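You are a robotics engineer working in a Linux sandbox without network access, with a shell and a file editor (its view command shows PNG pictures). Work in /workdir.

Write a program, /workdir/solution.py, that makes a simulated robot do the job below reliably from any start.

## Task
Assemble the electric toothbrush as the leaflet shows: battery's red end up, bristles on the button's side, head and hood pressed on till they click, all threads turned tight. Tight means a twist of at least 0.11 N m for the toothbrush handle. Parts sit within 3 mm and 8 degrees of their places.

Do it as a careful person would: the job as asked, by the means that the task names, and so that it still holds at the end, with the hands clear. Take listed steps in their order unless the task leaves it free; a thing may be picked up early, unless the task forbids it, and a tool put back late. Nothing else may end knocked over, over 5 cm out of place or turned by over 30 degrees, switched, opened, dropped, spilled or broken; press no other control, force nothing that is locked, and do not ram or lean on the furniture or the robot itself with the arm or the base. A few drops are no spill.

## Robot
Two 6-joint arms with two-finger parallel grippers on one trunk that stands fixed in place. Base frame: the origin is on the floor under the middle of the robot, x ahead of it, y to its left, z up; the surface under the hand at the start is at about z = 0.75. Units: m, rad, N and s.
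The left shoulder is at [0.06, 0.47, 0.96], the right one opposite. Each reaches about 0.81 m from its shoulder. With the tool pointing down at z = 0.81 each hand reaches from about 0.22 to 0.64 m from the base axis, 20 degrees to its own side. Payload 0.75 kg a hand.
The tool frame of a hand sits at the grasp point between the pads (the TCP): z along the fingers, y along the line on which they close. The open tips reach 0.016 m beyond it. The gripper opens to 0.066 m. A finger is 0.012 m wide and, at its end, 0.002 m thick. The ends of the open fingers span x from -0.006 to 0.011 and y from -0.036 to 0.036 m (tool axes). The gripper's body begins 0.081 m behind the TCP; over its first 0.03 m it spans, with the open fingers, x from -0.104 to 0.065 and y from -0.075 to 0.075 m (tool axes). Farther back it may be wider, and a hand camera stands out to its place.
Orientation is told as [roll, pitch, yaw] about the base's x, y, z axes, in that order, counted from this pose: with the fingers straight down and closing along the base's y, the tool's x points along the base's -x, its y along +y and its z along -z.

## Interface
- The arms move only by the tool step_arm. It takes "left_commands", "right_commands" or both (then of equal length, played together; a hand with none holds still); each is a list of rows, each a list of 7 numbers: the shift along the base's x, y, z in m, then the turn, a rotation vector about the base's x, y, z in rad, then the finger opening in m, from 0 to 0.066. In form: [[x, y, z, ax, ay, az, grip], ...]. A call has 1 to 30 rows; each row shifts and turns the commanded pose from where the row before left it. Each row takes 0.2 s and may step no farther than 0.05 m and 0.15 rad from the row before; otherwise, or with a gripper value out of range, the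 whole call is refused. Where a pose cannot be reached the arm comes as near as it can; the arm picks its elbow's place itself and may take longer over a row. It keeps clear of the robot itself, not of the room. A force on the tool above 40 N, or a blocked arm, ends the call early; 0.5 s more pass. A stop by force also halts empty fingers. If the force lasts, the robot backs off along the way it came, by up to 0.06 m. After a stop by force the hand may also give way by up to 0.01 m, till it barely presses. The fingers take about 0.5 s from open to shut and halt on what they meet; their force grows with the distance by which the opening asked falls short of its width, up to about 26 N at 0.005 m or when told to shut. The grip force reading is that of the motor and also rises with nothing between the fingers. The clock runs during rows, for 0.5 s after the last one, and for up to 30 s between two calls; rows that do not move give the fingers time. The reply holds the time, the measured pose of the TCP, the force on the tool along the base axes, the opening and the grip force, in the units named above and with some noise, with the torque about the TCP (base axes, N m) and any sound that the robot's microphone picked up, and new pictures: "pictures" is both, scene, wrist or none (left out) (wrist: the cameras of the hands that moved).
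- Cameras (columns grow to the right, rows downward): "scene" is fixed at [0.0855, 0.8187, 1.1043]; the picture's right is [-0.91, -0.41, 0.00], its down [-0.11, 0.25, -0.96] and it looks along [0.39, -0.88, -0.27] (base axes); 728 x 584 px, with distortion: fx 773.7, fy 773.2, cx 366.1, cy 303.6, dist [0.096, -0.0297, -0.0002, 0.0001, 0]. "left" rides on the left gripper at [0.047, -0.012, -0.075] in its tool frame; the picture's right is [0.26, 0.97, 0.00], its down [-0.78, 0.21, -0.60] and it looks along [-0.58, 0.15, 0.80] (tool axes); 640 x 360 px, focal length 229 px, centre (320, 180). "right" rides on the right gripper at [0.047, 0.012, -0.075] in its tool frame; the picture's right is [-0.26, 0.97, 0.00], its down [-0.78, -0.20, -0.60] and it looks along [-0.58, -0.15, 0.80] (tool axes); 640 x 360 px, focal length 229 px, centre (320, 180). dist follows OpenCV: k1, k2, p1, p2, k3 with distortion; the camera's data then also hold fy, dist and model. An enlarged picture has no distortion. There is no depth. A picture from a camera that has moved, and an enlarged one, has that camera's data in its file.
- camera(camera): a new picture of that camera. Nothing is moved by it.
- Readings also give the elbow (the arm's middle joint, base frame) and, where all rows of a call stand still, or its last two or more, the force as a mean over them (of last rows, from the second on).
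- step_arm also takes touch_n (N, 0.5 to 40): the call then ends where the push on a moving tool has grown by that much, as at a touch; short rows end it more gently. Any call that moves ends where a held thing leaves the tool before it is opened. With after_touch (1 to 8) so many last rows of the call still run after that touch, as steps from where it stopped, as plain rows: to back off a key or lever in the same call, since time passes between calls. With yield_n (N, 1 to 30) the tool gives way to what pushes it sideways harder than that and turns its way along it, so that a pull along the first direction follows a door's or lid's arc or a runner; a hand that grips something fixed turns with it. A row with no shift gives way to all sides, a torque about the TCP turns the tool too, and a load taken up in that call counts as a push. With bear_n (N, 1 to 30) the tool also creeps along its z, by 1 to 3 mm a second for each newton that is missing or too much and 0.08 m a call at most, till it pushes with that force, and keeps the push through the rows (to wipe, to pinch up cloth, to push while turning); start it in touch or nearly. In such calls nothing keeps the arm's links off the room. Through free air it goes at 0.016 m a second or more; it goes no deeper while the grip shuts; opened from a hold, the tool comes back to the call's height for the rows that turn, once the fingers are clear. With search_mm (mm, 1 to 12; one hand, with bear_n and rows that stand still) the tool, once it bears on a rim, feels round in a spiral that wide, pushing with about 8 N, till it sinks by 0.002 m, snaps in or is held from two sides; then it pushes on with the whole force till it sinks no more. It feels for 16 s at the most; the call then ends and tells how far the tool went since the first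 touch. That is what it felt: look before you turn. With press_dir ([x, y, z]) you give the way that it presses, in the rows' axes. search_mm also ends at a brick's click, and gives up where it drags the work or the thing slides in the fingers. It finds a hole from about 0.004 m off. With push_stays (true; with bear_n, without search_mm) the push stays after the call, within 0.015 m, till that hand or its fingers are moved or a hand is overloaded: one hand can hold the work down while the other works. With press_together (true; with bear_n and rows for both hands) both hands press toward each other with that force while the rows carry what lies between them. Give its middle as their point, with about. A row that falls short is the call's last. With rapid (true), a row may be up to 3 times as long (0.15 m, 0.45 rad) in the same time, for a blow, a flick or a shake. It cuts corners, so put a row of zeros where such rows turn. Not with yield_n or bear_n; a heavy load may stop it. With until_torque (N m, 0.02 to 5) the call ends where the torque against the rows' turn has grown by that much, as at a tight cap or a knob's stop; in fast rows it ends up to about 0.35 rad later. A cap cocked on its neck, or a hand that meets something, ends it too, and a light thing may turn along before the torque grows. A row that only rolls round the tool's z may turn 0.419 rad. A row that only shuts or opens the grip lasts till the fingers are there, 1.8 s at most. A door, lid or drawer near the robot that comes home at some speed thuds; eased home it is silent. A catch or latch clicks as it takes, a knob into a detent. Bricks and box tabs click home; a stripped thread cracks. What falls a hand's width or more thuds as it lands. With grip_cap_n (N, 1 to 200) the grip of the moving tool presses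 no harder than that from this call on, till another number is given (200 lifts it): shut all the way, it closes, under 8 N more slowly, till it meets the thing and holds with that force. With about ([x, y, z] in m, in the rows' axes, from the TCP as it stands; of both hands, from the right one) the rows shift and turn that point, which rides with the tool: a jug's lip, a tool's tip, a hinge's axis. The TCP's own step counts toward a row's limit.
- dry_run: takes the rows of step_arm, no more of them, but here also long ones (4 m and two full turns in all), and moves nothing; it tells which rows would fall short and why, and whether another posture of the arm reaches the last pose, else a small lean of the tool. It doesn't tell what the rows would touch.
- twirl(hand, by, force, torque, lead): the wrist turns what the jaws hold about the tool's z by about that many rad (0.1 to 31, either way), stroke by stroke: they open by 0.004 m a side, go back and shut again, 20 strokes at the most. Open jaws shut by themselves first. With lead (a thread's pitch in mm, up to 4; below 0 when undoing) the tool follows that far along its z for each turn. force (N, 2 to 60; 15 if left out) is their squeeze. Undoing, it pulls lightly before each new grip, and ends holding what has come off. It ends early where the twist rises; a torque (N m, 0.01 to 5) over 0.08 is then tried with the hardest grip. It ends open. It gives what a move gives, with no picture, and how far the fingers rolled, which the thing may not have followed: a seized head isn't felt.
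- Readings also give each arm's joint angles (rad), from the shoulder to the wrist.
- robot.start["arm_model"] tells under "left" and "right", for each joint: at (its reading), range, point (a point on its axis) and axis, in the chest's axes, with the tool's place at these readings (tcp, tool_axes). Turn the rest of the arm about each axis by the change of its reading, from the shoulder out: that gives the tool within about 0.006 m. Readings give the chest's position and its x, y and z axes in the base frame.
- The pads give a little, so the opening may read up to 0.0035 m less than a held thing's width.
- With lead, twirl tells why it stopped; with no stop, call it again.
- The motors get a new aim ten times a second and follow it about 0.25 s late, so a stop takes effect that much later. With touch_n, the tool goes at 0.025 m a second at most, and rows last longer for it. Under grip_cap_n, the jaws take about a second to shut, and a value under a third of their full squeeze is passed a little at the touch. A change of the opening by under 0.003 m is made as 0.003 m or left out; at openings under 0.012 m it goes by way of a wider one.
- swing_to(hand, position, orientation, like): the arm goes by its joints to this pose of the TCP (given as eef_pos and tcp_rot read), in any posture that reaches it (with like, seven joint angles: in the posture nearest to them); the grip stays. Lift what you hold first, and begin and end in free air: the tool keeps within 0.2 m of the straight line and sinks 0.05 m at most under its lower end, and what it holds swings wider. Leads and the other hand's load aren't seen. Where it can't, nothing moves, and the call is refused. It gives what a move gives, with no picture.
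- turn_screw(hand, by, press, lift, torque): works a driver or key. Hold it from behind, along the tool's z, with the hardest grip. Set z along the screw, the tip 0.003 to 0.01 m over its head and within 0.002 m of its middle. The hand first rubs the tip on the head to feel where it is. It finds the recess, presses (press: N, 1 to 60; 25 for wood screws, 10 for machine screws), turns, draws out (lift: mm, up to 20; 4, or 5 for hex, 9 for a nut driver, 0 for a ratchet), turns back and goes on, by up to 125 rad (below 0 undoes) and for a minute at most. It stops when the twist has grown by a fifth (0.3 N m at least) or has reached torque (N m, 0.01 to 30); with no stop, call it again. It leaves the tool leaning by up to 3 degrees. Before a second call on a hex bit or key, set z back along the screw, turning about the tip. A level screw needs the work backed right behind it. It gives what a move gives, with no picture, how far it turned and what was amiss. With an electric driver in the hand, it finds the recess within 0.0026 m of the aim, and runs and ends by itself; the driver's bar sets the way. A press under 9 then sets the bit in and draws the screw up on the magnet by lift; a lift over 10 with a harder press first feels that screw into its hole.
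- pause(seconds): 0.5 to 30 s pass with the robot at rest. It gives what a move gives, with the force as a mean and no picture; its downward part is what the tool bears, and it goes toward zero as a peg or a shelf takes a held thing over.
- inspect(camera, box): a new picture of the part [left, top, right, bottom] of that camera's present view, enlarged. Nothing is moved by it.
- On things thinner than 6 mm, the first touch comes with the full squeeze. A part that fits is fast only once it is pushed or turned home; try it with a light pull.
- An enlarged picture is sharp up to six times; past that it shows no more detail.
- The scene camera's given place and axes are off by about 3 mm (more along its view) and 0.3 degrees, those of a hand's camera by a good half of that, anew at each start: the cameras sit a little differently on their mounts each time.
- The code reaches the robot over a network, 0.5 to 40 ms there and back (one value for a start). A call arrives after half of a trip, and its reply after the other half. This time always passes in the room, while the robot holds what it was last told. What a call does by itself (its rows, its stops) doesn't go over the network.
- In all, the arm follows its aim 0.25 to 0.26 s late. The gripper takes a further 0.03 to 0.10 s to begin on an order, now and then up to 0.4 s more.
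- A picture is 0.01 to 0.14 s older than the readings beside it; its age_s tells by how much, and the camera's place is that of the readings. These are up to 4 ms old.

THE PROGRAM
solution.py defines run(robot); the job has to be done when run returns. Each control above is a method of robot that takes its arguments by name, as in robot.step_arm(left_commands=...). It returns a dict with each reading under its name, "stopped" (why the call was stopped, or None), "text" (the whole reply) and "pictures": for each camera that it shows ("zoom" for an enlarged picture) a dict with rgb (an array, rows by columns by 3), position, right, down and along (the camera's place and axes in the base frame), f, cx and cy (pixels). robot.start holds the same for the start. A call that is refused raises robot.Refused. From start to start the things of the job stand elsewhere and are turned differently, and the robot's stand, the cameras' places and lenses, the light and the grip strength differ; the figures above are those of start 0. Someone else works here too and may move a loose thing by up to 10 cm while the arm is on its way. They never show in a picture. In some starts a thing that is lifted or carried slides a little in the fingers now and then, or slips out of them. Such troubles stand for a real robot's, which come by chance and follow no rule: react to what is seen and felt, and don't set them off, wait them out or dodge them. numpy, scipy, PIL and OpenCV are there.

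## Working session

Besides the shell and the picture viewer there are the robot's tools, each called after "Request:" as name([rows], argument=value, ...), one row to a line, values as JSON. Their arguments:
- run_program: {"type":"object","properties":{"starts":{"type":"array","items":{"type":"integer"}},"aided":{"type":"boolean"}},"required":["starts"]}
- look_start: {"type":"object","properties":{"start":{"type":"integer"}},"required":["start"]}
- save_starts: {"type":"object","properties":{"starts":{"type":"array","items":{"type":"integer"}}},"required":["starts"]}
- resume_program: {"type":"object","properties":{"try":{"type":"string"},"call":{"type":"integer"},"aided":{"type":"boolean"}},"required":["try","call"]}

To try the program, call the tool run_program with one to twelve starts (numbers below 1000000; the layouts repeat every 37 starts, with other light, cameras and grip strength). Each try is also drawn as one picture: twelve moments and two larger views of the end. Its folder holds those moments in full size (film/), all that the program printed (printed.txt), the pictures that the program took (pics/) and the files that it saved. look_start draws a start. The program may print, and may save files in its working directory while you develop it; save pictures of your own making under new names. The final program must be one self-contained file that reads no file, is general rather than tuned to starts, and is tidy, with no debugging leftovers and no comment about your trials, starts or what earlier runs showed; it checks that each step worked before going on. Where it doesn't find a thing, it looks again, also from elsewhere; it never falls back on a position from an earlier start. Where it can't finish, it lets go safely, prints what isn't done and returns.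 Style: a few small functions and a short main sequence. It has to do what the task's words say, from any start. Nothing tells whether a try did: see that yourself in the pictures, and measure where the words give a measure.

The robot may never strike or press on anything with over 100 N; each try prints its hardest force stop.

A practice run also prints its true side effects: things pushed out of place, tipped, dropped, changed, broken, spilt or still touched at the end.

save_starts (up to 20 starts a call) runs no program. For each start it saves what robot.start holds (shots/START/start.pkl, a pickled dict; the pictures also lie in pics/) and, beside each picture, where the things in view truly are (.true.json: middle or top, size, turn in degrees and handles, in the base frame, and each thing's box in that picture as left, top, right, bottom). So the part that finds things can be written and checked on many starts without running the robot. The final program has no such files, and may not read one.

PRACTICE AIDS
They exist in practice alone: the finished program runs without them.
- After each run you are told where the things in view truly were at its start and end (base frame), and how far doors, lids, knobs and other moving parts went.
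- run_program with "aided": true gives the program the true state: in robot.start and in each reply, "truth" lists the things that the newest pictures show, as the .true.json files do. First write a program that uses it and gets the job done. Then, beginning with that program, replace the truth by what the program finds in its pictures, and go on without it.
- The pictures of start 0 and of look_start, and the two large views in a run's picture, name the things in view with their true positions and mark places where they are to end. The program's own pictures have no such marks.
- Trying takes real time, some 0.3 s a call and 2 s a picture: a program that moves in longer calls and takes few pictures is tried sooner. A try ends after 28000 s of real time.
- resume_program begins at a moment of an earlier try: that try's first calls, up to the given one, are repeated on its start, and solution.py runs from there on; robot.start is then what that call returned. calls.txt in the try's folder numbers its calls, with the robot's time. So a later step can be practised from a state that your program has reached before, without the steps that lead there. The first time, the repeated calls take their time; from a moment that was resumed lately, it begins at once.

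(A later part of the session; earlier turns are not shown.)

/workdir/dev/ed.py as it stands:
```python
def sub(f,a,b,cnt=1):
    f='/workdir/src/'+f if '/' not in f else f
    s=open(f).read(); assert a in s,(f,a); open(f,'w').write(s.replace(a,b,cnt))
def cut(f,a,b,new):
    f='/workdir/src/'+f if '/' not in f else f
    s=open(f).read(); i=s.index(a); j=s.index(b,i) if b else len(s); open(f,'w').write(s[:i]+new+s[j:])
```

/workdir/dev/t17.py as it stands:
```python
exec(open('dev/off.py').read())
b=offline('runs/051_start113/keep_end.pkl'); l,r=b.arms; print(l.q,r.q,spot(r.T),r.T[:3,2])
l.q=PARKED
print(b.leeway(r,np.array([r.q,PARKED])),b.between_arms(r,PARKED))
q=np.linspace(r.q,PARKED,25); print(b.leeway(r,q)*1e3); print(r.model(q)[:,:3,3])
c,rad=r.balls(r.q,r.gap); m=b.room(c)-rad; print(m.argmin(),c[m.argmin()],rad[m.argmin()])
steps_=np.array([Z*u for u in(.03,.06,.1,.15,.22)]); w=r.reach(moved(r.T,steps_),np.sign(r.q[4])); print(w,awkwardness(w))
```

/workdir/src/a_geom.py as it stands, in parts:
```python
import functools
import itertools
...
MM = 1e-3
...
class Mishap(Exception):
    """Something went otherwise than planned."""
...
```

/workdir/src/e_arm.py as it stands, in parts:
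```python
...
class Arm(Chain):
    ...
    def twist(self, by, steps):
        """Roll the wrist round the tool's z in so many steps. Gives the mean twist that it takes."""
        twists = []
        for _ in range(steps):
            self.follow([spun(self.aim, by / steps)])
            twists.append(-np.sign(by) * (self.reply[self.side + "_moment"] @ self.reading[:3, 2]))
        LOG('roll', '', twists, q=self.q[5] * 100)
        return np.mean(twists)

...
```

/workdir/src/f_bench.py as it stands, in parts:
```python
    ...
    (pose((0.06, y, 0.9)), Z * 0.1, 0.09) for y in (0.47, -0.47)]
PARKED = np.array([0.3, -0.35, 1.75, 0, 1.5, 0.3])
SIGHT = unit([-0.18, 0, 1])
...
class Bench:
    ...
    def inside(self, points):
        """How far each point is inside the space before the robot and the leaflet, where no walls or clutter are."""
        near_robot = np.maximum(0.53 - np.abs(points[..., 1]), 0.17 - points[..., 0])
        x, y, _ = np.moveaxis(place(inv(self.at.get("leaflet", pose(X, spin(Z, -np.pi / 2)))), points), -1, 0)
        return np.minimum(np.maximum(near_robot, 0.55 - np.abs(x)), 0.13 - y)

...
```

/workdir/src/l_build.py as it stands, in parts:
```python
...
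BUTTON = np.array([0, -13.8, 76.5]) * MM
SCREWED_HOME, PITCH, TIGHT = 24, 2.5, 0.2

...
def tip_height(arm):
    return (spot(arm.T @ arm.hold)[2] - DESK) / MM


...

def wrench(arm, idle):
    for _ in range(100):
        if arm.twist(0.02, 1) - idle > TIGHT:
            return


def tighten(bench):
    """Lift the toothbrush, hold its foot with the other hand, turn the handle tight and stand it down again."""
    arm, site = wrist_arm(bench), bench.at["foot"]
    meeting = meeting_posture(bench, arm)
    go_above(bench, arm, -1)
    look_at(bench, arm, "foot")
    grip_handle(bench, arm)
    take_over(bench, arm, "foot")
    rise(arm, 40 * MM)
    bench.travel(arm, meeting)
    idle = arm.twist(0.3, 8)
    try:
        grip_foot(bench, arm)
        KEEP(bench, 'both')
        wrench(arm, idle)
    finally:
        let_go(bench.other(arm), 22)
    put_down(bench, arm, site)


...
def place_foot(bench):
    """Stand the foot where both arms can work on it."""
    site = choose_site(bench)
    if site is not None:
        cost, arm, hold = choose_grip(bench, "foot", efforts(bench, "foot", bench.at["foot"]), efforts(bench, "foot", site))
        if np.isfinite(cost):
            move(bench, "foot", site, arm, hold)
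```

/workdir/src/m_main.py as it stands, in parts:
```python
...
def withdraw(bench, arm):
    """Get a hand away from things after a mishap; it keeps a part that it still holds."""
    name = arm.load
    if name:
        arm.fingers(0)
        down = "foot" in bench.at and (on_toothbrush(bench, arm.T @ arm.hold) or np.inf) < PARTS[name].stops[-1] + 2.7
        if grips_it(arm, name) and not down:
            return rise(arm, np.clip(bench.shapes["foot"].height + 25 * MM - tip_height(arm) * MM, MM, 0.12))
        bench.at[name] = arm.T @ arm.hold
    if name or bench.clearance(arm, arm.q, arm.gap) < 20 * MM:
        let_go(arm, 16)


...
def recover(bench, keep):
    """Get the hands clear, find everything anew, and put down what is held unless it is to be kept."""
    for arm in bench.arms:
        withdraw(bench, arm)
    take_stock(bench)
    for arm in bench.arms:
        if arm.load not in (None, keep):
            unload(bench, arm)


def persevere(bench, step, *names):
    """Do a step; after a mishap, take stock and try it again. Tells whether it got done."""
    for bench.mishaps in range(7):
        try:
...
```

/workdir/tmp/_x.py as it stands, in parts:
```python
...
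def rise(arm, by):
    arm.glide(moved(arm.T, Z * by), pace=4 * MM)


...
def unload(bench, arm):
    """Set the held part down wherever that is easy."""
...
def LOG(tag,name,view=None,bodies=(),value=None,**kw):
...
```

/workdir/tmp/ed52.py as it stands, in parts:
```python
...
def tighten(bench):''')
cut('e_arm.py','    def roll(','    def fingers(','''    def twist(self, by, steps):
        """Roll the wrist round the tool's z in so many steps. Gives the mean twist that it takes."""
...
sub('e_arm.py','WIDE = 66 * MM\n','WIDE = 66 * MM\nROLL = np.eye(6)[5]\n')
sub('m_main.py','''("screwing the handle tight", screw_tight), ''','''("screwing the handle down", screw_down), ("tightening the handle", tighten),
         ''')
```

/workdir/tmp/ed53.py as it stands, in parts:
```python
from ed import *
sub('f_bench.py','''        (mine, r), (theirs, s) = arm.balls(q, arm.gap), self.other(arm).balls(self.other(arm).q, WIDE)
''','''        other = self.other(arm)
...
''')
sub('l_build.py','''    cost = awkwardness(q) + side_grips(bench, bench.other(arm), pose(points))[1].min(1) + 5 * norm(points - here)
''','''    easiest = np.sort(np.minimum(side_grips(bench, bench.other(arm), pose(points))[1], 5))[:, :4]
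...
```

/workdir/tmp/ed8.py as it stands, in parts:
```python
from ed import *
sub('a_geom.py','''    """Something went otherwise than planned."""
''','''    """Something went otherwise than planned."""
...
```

View /workdir/tmp/a.png

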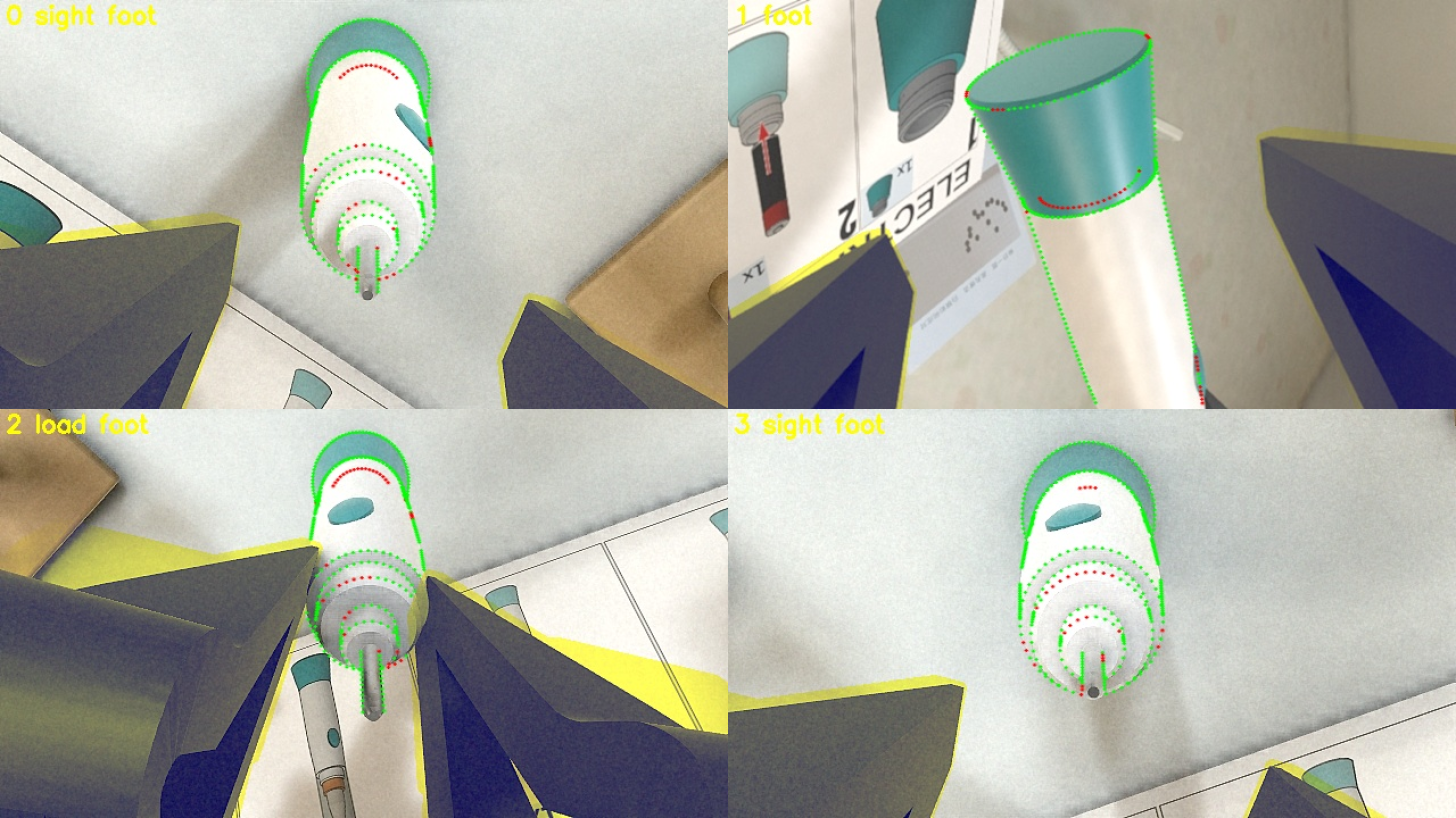

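```bash
cd /workdir && cat > tmp/ed54.py <<'EOF'
from ed import *
sub('f_bench.py','np.maximum(0.53 - np.abs(points[..., 1]), 0.17 - points[..., 0])','np.maximum(0.55 - np.abs(points[..., 1]), 0.19 - points[..., 0])')
sub('f_bench.py','PARKED = np.array([0.3, -0.35, 1.75, 0, 1.5, 0.3])','PARKED = np.array([0.35, -0.35, 1.75, 0, 1.5, 0.35])')
cut('l_build.py','def wrench(','def tighten(','''def wrench(arm, idle):
    """Turn the handle in small steps till it takes the twist that is sought, beyond that of the idle wrist."""
    twists = [0]
    for _ in range(70):
        twists.append(arm.twist(0.02 if twists[-1] > 0.07 else 0.05, 1) - idle)
        if np.mean(twists[-2:]) > TIGHT:
            LOG('tight', '', twists, idle=idle)
            return
    raise Mishap("the handle does not get tight")


''')
sub('l_build.py','24, 2.5, 0.2','24, 2.5, 0.22')
sub('e_arm.py','''        LOG('roll', '', twists, q=self.q[5] * 100)
''','')
sub('m_main.py','''            return rise(arm, np.clip(bench.shapes["foot"].height + 25 * MM - tip_height(arm) * MM, MM, 0.12))
''','''            clear = 40 * MM if name == "foot" else bench.shapes["foot"].height + 25 * MM
            with contextlib.suppress(Mishap):
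                rise(arm, np.clip(clear - tip_height(arm) * MM, MM, 0.12))
            return
''')
sub('m_main.py','''            unload(bench, arm)


def persevere''','''            unload(bench, arm)
    if "handle" not in bench.built and not any(arm.load for arm in bench.arms):
        place_foot(bench)


def persevere''')
sub('a_geom.py','import functools','import contextlib\nimport functools')
EOF
PYTHONPATH=dev python3 tmp/ed54.py; sed -i 's/^b=offline.*/&; PARKED=PARKED/' dev/t17.py; bash dev/x.sh dev/t17.py | head -4;  bash dev/b.sh dev/f1.py
```

```text
[ 0.651  0.771  0.85   0.07   1.548 -0.033] [ 0.967  0.799  1.635  0.044 -0.848  0.021] [0.429 0.071 0.89 ] [ 0.567  0.823 -0.033]
[0.039 0.043] 0.5512689200482725
[ 39.156  48.47   47.544  49.629  56.667  67.819  81.931  97.246 113.994 125.699 114.363 103.232  92.364  81.815  71.636  61.879  52.591  43.818  35.602  42.906  48.881  41.045  33.838  37.375
  42.975]
```

Request:
run_program(starts=[152,117,118,120], aided=true)

```text
start 152: the program ran to its end; ended at 313 s after 183 calls; force stops 0; side effects: tb cell is still touched; picture: runs/052_start152/film.png
truly, at the start (base frame, m): toothbrush foot middle [0.5, 0.147, 0.768], turned -79.0 degrees; toothbrush battery middle [0.448, 0.22, 0.775], turned -171.0 degrees; colour ring middle [0.489, -0.011, 0.77], turned -102.0 degrees; toothbrush handle middle [0.444, 0.366, 0.771], turned -78.0 degrees; brush head middle [0.476, -0.07, 0.79], turned -102.0 degrees; toothbrush hood middle [0.59, -0.175, 0.762], turned -43.0 degrees; battery board middle [0.47, 0.3, 0.767], turned -90.0 degrees; toothbrush leaflet middle [0.665, 0.14, 0.883], turned -90.0 degrees
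truly, at the end (base frame, m): toothbrush foot middle [0.498, 0.148, 0.768], turned -78.0 degrees; toothbrush battery middle [0.502, 0.147, 0.834], turned -180.0 degrees; colour ring middle [0.489, -0.011, 0.77], turned -102.0 degrees; toothbrush handle middle [0.444, 0.366, 0.771], turned -78.0 degrees; brush head middle [0.476, -0.07, 0.79], turned -102.0 degrees; toothbrush hood middle [0.59, -0.175, 0.762], turned -43.0 degrees; brush head board middle [0.477, -0.07, 0.762], turned -102.0 degrees; toothbrush leaflet middle [0.665, 0.14, 0.883], turned -90.0 degrees; battery board middle [0.47, 0.3, 0.767], turned -90.0 degrees; right desk drawer middle [0.49, 0.147, 0.649], slid to 0.0 (shut 0.0, open 0.35); round cap middle [0.833, 0.051, 0.829], turned -82.0 degrees; cooling lotion bottle middle [0.833, 0.051, 0.788], turned -82.0 degrees; leather pouch middle [0.853, 0.248, 0.789]; hand soap pump middle [0.826, -0.036, 0.937], slid to -0.0 (shut 0.0, open 0.013); hand soap bottle collar middle [0.834, -0.043, 0.836], turned -132.0 degrees; hand soap bottle middle [0.834, -0.043, 0.828], turned -132.0 degrees
truly, parts that move: right desk drawer slides from 0 (shut) to 350 (open) mm: 0 at the start, 0 to 0 on the way, 0 at the end; hand soap pump slides from 0 (shut) to 13 (open) mm: -0 at the start, -0 to -0 on the way, -0 at the end
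0@0 1@74 2@75 Mishap: the battery is not to be seen in the hand
Mishap: the right arm found no place to look from
EXC Stop('enough') [('run', 2258), ('<lambda>', 2329), ('steps', 2324), ('persevere', 2177), ('TRACE', 2316)]

start 117: the program ran to its end; ended at 757 s after 648 calls; force stops 0; side effects: none; picture: runs/052_start117/film.png
truly, at the start (base frame, m): toothbrush foot middle [0.416, 0.066, 0.768], turned -87.0 degrees; toothbrush battery middle [0.42, 0.248, 0.775], turned 124.0 degrees; colour ring middle [0.38, -0.049, 0.77], turned -111.0 degrees; toothbrush handle middle [0.324, 0.226, 0.771], turned -83.0 degrees; brush head middle [0.358, -0.105, 0.79], turned -111.0 degrees; toothbrush hood middle [0.36, -0.164, 0.77], turned 152.0 degrees; brush head board middle [0.359, -0.105, 0.762], turned -111.0 degrees; battery board middle [0.359, 0.259, 0.767], turned -93.0 degrees; toothbrush leaflet middle [0.553, 0.02, 0.883], turned -91.0 degrees
truly, at the end (base frame, m): toothbrush foot middle [0.414, 0.068, 0.768], turned 36.0 degrees; colour ring middle [0.414, 0.067, 0.861], turned 157.0 degrees; toothbrush handle middle [0.414, 0.068, 0.828], turned -113.0 degrees; brush head middle [0.413, 0.068, 0.897], turned -115.0 degrees; toothbrush hood middle [0.414, 0.068, 0.892], turned -129.0 degrees; battery board middle [0.359, 0.259, 0.767], turned -93.0 degrees
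truly, parts that move: sprayer button slides from 0 (shut) to 4 (open) mm: -0 at the start, -0 to -0 on the way, -0 at the end; right desk drawer slides from 0 (shut) to 350 (open) mm: 0 at the start, 0 to 0 on the way, 0 at the end
0@0 1@55 2@56 3@126 4@189 5@265 6@340 Mishap: the ring is not where it was
7@449 8@546 DONE

start 118: the program ran to its end; ended at 659 s after 586 calls; force stops 0; side effects: none; picture: runs/052_start118/film.png
truly, at the start (base frame, m): toothbrush foot middle [0.443, 0.164, 0.768], turned -86.0 degrees; toothbrush battery middle [0.37, 0.334, 0.775], turned 123.0 degrees; colour ring middle [0.397, 0.032, 0.77], turned -82.0 degrees; toothbrush handle middle [0.468, 0.259, 0.77], turned -67.0 degrees; brush head middle [0.405, -0.027, 0.79], turned -82.0 degrees; toothbrush hood middle [0.414, -0.087, 0.8], turned -82.0 degrees; battery board middle [0.42, 0.3, 0.767], turned -90.0 degrees; toothbrush leaflet middle [0.615, 0.14, 0.883], turned -90.0 degrees; brush head board middle [0.405, -0.027, 0.762], turned -82.0 degrees; right desk drawer middle [0.44, 0.147, 0.649], slid to 0.0 (shut 0.0, open 0.35); crumpled tissue middle [0.672, 0.469, 0.757], its own corners [[0.605, 0.482, 0.76], [0.658, 0.405, 0.758], [0.738, 0.449, 0.756], [0.703, 0.536, 0.755]], 74% lying open
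truly, at the end (base frame, m): toothbrush foot middle [0.433, 0.16, 0.768], turned 17.0 degrees; colour ring middle [0.433, 0.16, 0.861], turned -155.0 degrees; toothbrush handle middle [0.433, 0.16, 0.828], turned -121.0 degrees; brush head middle [0.432, 0.16, 0.897], turned -122.0 degrees; toothbrush hood middle [0.433, 0.16, 0.892], turned -98.0 degrees; battery board middle [0.42, 0.3, 0.767], turned -90.0 degrees
truly, parts that move: right desk drawer slides from 0 (shut) to 350 (open) mm: 0 at the start, 0 to 0 on the way, 0 at the end; laptop lid turns from 0 (shut) to 135 (open) degrees: -0 at the start, -0 to -0 on the way, -0 at the end; sprayer button slides from 0 (shut) to 4 (open) mm: -0 at the start, -0 to -0 on the way, -0 at the end
0@0 1@58 2@59 3@117 4@179 5@259 6@331 7@392 8@478 DONE

start 120: the program ran to its end; ended at 657 s after 509 calls; force stops 0; side effects: none; picture: runs/052_start120/film.png
truly, at the start (base frame, m): toothbrush foot middle [0.368, 0.104, 0.768], turned -90.0 degrees; toothbrush battery middle [0.286, 0.323, 0.783], turned 41.0 degrees; colour ring middle [0.32, -0.003, 0.77], turned -91.0 degrees; toothbrush handle middle [0.369, 0.314, 0.763], turned 23.0 degrees; brush head middle [0.319, -0.063, 0.79], turned -91.0 degrees; toothbrush hood middle [0.297, -0.107, 0.77], turned 43.0 degrees; toothbrush leaflet middle [0.506, 0.124, 0.883], turned -92.0 degrees; battery board middle [0.308, 0.274, 0.767], turned -62.0 degrees; brush head board middle [0.319, -0.063, 0.762], turned -91.0 degrees; crumpled tissue middle [0.572, 0.419, 0.757], its own corners [[0.505, 0.432, 0.76], [0.558, 0.355, 0.758], [0.638, 0.399, 0.756], [0.603, 0.486, 0.755]], 74% lying open; hand soap pump middle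 [0.676, -0.086, 0.937], slid to -0.0 (shut 0.0, open 0.013); hand soap bottle collar middle [0.684, -0.093, 0.836], turned -132.0 degrees; round cap middle [0.684, 0.0, 0.829], turned -82.0 degrees; hand soap bottle middle [0.684, -0.093, 0.828], turned -132.0 degrees; cooling lotion bottle middle [0.684, 0.0, 0.788], turned -82.0 degrees; hair tie middle [0.635, 0.515, 0.752]
truly, at the end (base frame, m): toothbrush foot middle [0.362, 0.106, 0.768], turned 118.0 degrees; colour ring middle [0.259, 0.072, 0.754], turned 172.0 degrees; toothbrush handle middle [0.362, 0.106, 0.828], turned 113.0 degrees; brush head middle [0.319, -0.063, 0.79], turned -91.0 degrees; toothbrush hood middle [0.295, -0.106, 0.77], turned 161.0 degrees; brush head board middle [0.319, -0.063, 0.762], turned -91.0 degrees; battery board middle [0.308, 0.274, 0.767], turned -62.0 degrees; toothbrush leaflet middle [0.506, 0.124, 0.883], turned -92.0 degrees; round cap middle [0.684, 0.0, 0.829], turned -82.0 degrees; cooling lotion bottle middle [0.684, 0.0, 0.788], turned -82.0 degrees
truly, parts that move: hand soap pump slides from 0 (shut) to 13 (open) mm: -0 at the start, -0 to -0 on the way, -0 at the end; laptop lid turns from 0 (shut) to 135 (open) degrees: -0 at the start, -0 to -0 on the way, -0 at the end
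0@0 1@58 2@59 3@111 4@210 5@290 6@365 Mishap: the ring is not to be seen in the hand
Mishap: the ring is not to be seen in the hand
EXC Stop('enough') [('run', 2258), ('<lambda>', 2329), ('steps', 2324), ('persevere', 2177), ('TRACE', 2316)]
```

```bash
cd /workdir && ls runs | tail -8 && wc -l src/* && cat dev/l.sh dev/show.sh dev/b.sh dev/f1.py dev/dbg.py
```

```text
049_start117
049_start152
050_start113
051_start113
052_start117
052_start118
052_start120
052_start152
   125 src/a_geom.py
   147 src/b_shapes.py
   230 src/c_vision.py
    53 src/d_kin.py
   272 src/e_arm.py
   227 src/f_bench.py
   135 src/g_find.py
   104 src/h_survey.py
    86 src/i_parts.py
   157 src/j_grips.py
   175 src/k_handling.py
   389 src/l_build.py
    94 src/m_main.py
  2194 total
#!/bin/bash
# brief log: l.sh run [pattern]
cd /workdir; for d in runs/$1*; do echo "== $d"; grep -v "adv " $d/log.txt | awk '!/joint/ || /change/' | grep -E "${2:-MISHAP|caught|move |grip |stopped|twist|snap|thud|crack}" | cut -c1-${3:-200}; done
#!/bin/bash
# show.sh run cols n1 n2 ... : tile logged views
cd /workdir; python3 - "$@" <<'EOF2'
import sys,cv2,glob,numpy as np
run=glob.glob('runs/'+sys.argv[1]+'*')[0]; cols=int(sys.argv[2]); ns=[int(a) for a in sys.argv[3:]]
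fs=[f'{run}/v{n:03d}.jpg' for n in ns] if ns else sorted(glob.glob(run+'/v*.jpg'))
W=min(1500//cols,728); ims=[cv2.imread(f) for f in fs]; ims=[cv2.resize(i,(W,W*9//16),interpolation=cv2.INTER_AREA) for i in ims]; ims+=[ims[0]*0]*(-len(ims)%cols)
cv2.imwrite('tmp/a.png',np.vstack([np.hstack(ims[i:i+cols]) for i in range(0,len(ims),cols)]))
EOF2
#!/bin/bash
cd /workdir; cat src/[a-y]_*.py dev/dbg.py "$@" > solution.py; python3 -m pyflakes solution.py 2>/dev/null | grep -v "imported but\|redefinition" | head; python3 -c "import ast;ast.parse(open('solution.py').read())"
run=guarded(lambda robot: steps(Bench(robot)))
import pickle, glob, json, sys, time
np.set_printoptions(precision=3, suppress=True, linewidth=200)
def bright(rgb): return np.clip((rgb[:,:,::-1]/max(np.percentile(rgb,98),20))**.75*255,0,255).astype('uint8').copy()
def overlay(view,items,zoom=1,im=None,r=12):
    im=bright(view.rgb) if im is None else im
    im[view.free==0,0]=90
    if zoom!=1: im=cv2.resize(im,None,fx=zoom,fy=zoom,interpolation=cv2.INTER_CUBIC)
    for shape,T in items:
        _,uv,n,seen=(a[0] for a in trace(view,shape,T[None]))
        if seen.sum()==0: continue
        miss,clear=view.nearest_edges(uv[seen],n[seen],2.5)
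        for p,m,c in zip(uv[seen],miss,clear):
            cv2.circle(im,tuple(np.round(((p+.5)*zoom-.5)*16).astype(int).tolist()),r,(0,255,0) if c>.25 and abs(m)<1.5 else (0,0,255),-1,cv2.LINE_AA,4)
    return im
def tile(ims,cols,path,size=None):
    if size: ims=[cv2.resize(i,None,fx=min(size[0]/i.shape[1],size[1]/i.shape[0]),fy=min(size[0]/i.shape[1],size[1]/i.shape[0]),interpolation=cv2.INTER_AREA) for i in ims]
    H=max(i.shape[0] for i in ims); W=max(i.shape[1] for i in ims)
    ims=[np.pad(i,((0,H-i.shape[0]),(0,W-i.shape[1]),(0,0))) for i in ims]; ims+=[ims[0]*0]*(-len(ims)%cols)
    cv2.imwrite(path,np.vstack([np.hstack(ims[i:i+cols]) for i in range(0,len(ims),cols)]))
NAMES={'toothbrush leaflet':'leaflet','battery board':'battery board','brush head board':'head board','toothbrush foot':'foot','toothbrush battery':'battery','toothbrush handle':'handle','colour ring':'ring','brush head':'head','toothbrush hood':'hood'}
def truth(s):
    th={}
    for c in ('scene','left','right'):
        for t in json.load(open(f'/workdir/shots/{s%37}/pics/000_{c}.true.json'))['things']: 
            if t['name'] in NAMES: th[NAMES[t['name']]]=t
    return th
def tpose(t): return pose([*t['centre'][:2],t['centre'][2]-t['size'][2]/2],turn(Z*t['yaw']*DEG))
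read=lambda r,h: pose(r[h+'_eef_pos'],Rotation.from_euler('xyz',r[h+'_tcp_rot']).as_matrix()@TOOL_DOWN)
def freeze(v): return {k:x for k,x in v.__dict__.items() if k not in('tone','maps','unclaimed')}
def thaw(d):
    T=d['T']; v=View(dict(rgb=d['rgb'],f=d['f'],cx=d['centre'][0]+.5,cy=d['centre'][1]+.5,position=T[:3,3],right=T[:3,0],down=T[:3,1],along=T[:3,2]),d.get('white'))
    v.__dict__.update({k:x for k,x in d.items() if k not in('grain',)}); return v
def grid_near(c,r,s): return grid((c[0]-r,c[0]+r),(c[1]-r,c[1]+r),s)
MAXCALLS=1000
class Stop(BaseException): pass
class Counted:
    def __init__(s,robot): s.r=robot; s.n=0; s.Refused=robot.Refused; s.start=robot.start
    def __getattr__(s,k):
        f=getattr(s.r,k)
        def g(**a):
            s.n+=1
            if s.n>MAXCALLS: raise Stop('too many calls')
            s.last=f(**a); return s.last
        return g
View.__getstate__=freeze
View.__setstate__=lambda s,d: s.__dict__.update(thaw(d).__dict__)
import copyreg, traceback
def _pk(o): return dict(o.__dict__)
def keep(bench,tag):
    r=bench.robot; d=dict(at=bench.at,scene_fix=bench.scene_fix,n=r.n,more={k:v for k,v in bench.__dict__.items() if k not in('robot','arms','shapes','at','scene_fix','fixed','dbg')},
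        arms=[{k:(v if k!='sightings' else [dict(T=x.T,reading=x.reading,q=x.q,certainty=x.certainty,white=getattr(x,'white',150)) for x in v]) for k,v in a.__dict__.items() if k not in('robot','lens','reply')}|{'lens':freeze(a.lens)} for a in bench.arms])
    pickle.dump(d,open(f'keep_{tag}.pkl','wb')); say(f'[{tag} @{r.n} t={time.process_time():.0f} {__import__("resource").getrusage(0).ru_maxrss//1024}MB]')
def restore(robot,path):
    import types
    d=pickle.load(open(path,'rb')); b=Bench.__new__(Bench); b.robot=robot; b.shapes=dict(SHAPES); b.at=d['at']; b.scene_fix=d['scene_fix']; b.unexplored=0; b.mishaps=0; b.arms=[]; b.__dict__.update(d['more']); robot.n=d['n']
    for x in d['arms']:
        a=Arm.__new__(Arm); a.white=160; a.__dict__.update(x); a.robot=robot; a.lens=thaw(x['lens']); a.sightings=[types.SimpleNamespace(**s) for s in x['sightings']]; a.note(robot.start); b.arms.append(a)
    if not hasattr(b,'built'): b.built={'foot':0}
    for a in b.arms: a.__dict__.setdefault('clicked',False); a.__dict__.setdefault('knows_fingers',True)
    if len(b.built)>1: b.note_seat(*list(b.built.items())[-1])
    return b
def guarded(f):
    def run(robot):
        try: f(Counted(robot))
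        except BaseException as e: print('EXC',repr(e)[:300],[(t.name,t.lineno) for t in traceback.extract_tb(e.__traceback__)[-5:]])
    return run
def save_views(path,views,extra=None): pickle.dump(([freeze(v) for v in views],extra),open(path,'wb'))
def load_views(path):
    V,x=pickle.load(open(path,'rb')); return [thaw(v) for v in V],x
PICS=[]; QUIET=set()
def LOG(tag,name,view=None,bodies=(),value=None,**kw):
    if view is not None and not isinstance(view,View): view,value=None,view
    f=lambda v: np.round(np.array(v,float),2 if np.abs(v).max()<1.001 else 1).tolist()
    if view is not None:
        n=len(PICS); PICS.append(1)
        im=overlay(view,[(b.shape,b.T) for b in bodies],r=14); cv2.putText(im,f'{n} {tag} {name}',(5,20),0,.7,(0,255,255),2); cv2.imwrite(f'v{n:03d}.jpg',im)
        pickle.dump((freeze(view),[(b.T,b.expected) for b in bodies]),open(f'v{n:03d}.pkl','wb'))
    open('log.txt','a').write(' '.join([str(len(PICS)-1) if view is not None else '-',tag,name]+([str(f(value))] if value is not None else [])+[f'{k}={f(v)}'.replace(' ','') for k,v in kw.items()])+'\n')

_adv=Arm.advance
def _advance(s,T,point,way,*a,**k):
    L=[]; f=s.shift
    def sh(*x,**y):
        f(*x,**y); m=s.miss(T,point)*1e3; L.append(f'{m@way:.1f}/{norm(across(m,way)):.1f}')
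    s.shift=sh
    try: return _adv(s,T,point,way,*a,**k)
    finally: del s.shift; open('log.txt','a').write('   adv '+' '.join(L)+'\n')
Arm.advance=_advance
_act=Arm.act
def _act2(s,control,aim,**k):
    try: return _act(s,control,aim,**k)
    finally:
        x={a:b for a,b in s.reply.items() if not a.startswith(('left','right','chest','time_s','text','pictures','truth','stops so')) and b}
        if x: open('log.txt','a').write(f'   !{s.robot.n} {control} {x}\n')
Arm.act=_act2
def peek(bench,arm,tag,low=0,high=.2):
    st=bench.shapes['foot']; v=bench.picture(arm,place(bench.at['foot'],np.array([(x,y,z) for x in(-.02,.02) for y in(-.02,.02) for z in(low,high)])))
    LOG(tag,'',v,[])
def true_now(bench,*names):
    r=bench.robot.camera(camera='scene'); open('log.txt','a').write('   truth '+str([(NAMES[t['name']],t['centre'],t['yaw'],t['tilt']) for t in r['truth'] if NAMES.get(t['name']) in names])+'\n')

def say(*a): open('log.txt','a').write('   '+' '.join(str(x) for x in a)+'\n')
def which(robot): return min(range(37),key=lambda s: sum(norm(np.array(t['centre'])-truth(s).get(NAMES[t['name']],t)['centre']) for t in robot.start.get('truth',[]) if t['name'] in NAMES and 'board' in t['name'] or 'leaflet' in t['name']))
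def tail(r): return r['text'].split('chest axes')[-1][62:500].replace('\n',' ')
def resume(robot):
    import os
    q=np.r_[tuple(np.delete(robot.start[s+'_joint angles'],2) for s in('left','right'))]; best=[]
    for f in sorted(glob.glob('/workdir/runs/*/keep_*.pkl'),key=os.path.getmtime,reverse=True)[:60]:
        d=pickle.load(open(f,'rb'))
        best.append((np.abs(np.r_[d['arms'][0]['q'],d['arms'][1]['q']]-q).sum()+len(best)*1e-6,f))
    e,f=min(best); print('from',f[14:],round(e,3)); return restore(robot,f)

KEEP=keep
def true_all(bench,tag):
    r=bench.robot.camera(camera='scene')
    if 'truth' in r: say('TRUTH',tag,' '.join(f"{NAMES[t['name']]}{[round(c*1e3) for c in t['centre']]}y{t['yaw']:.0f}t{t['tilt']}".replace(' ','') for t in r['truth'] if NAMES.get(t['name']) in PARTS))

def SAVE(bench,views): save_views(f'views{bench.robot.n}.pkl',views,bench.at)
def TRACE(bench,e):
    say('MISHAP',f'@{bench.robot.n}',repr(e)[:200],' '.join(f'{t.name}:{t.lineno}' for t in traceback.extract_tb(e.__traceback__)[1:][-6:])); true_all(bench,'mishap'); keep(bench,f'm{bench.robot.n}')
    bench.total=getattr(bench,'total',0)+1
    if bench.total>=LIMIT or not isinstance(e,Mishap) and bench.total>=2: raise Stop('enough')
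LIMIT=3
def steps(bench,first=0,last=99):
    for k,(what,*step) in enumerate(STEPS):
        if first<=k<=last:
            bench.step=k
            if k: keep(bench,f's{k}')
            print(f'{k}@{bench.robot.n}',end=' ')
            if not persevere(bench,*step): print('FAILED',what); break
            true_all(bench,what)
            if k==0: say('AT',{n:(spot(T,SHAPES[n].height/2)*1e3).round().astype(int).tolist() for n,T in bench.at.items() if n in PARTS})
    else: print('DONE')
    keep(bench,'end'); clear_hands(bench)
```

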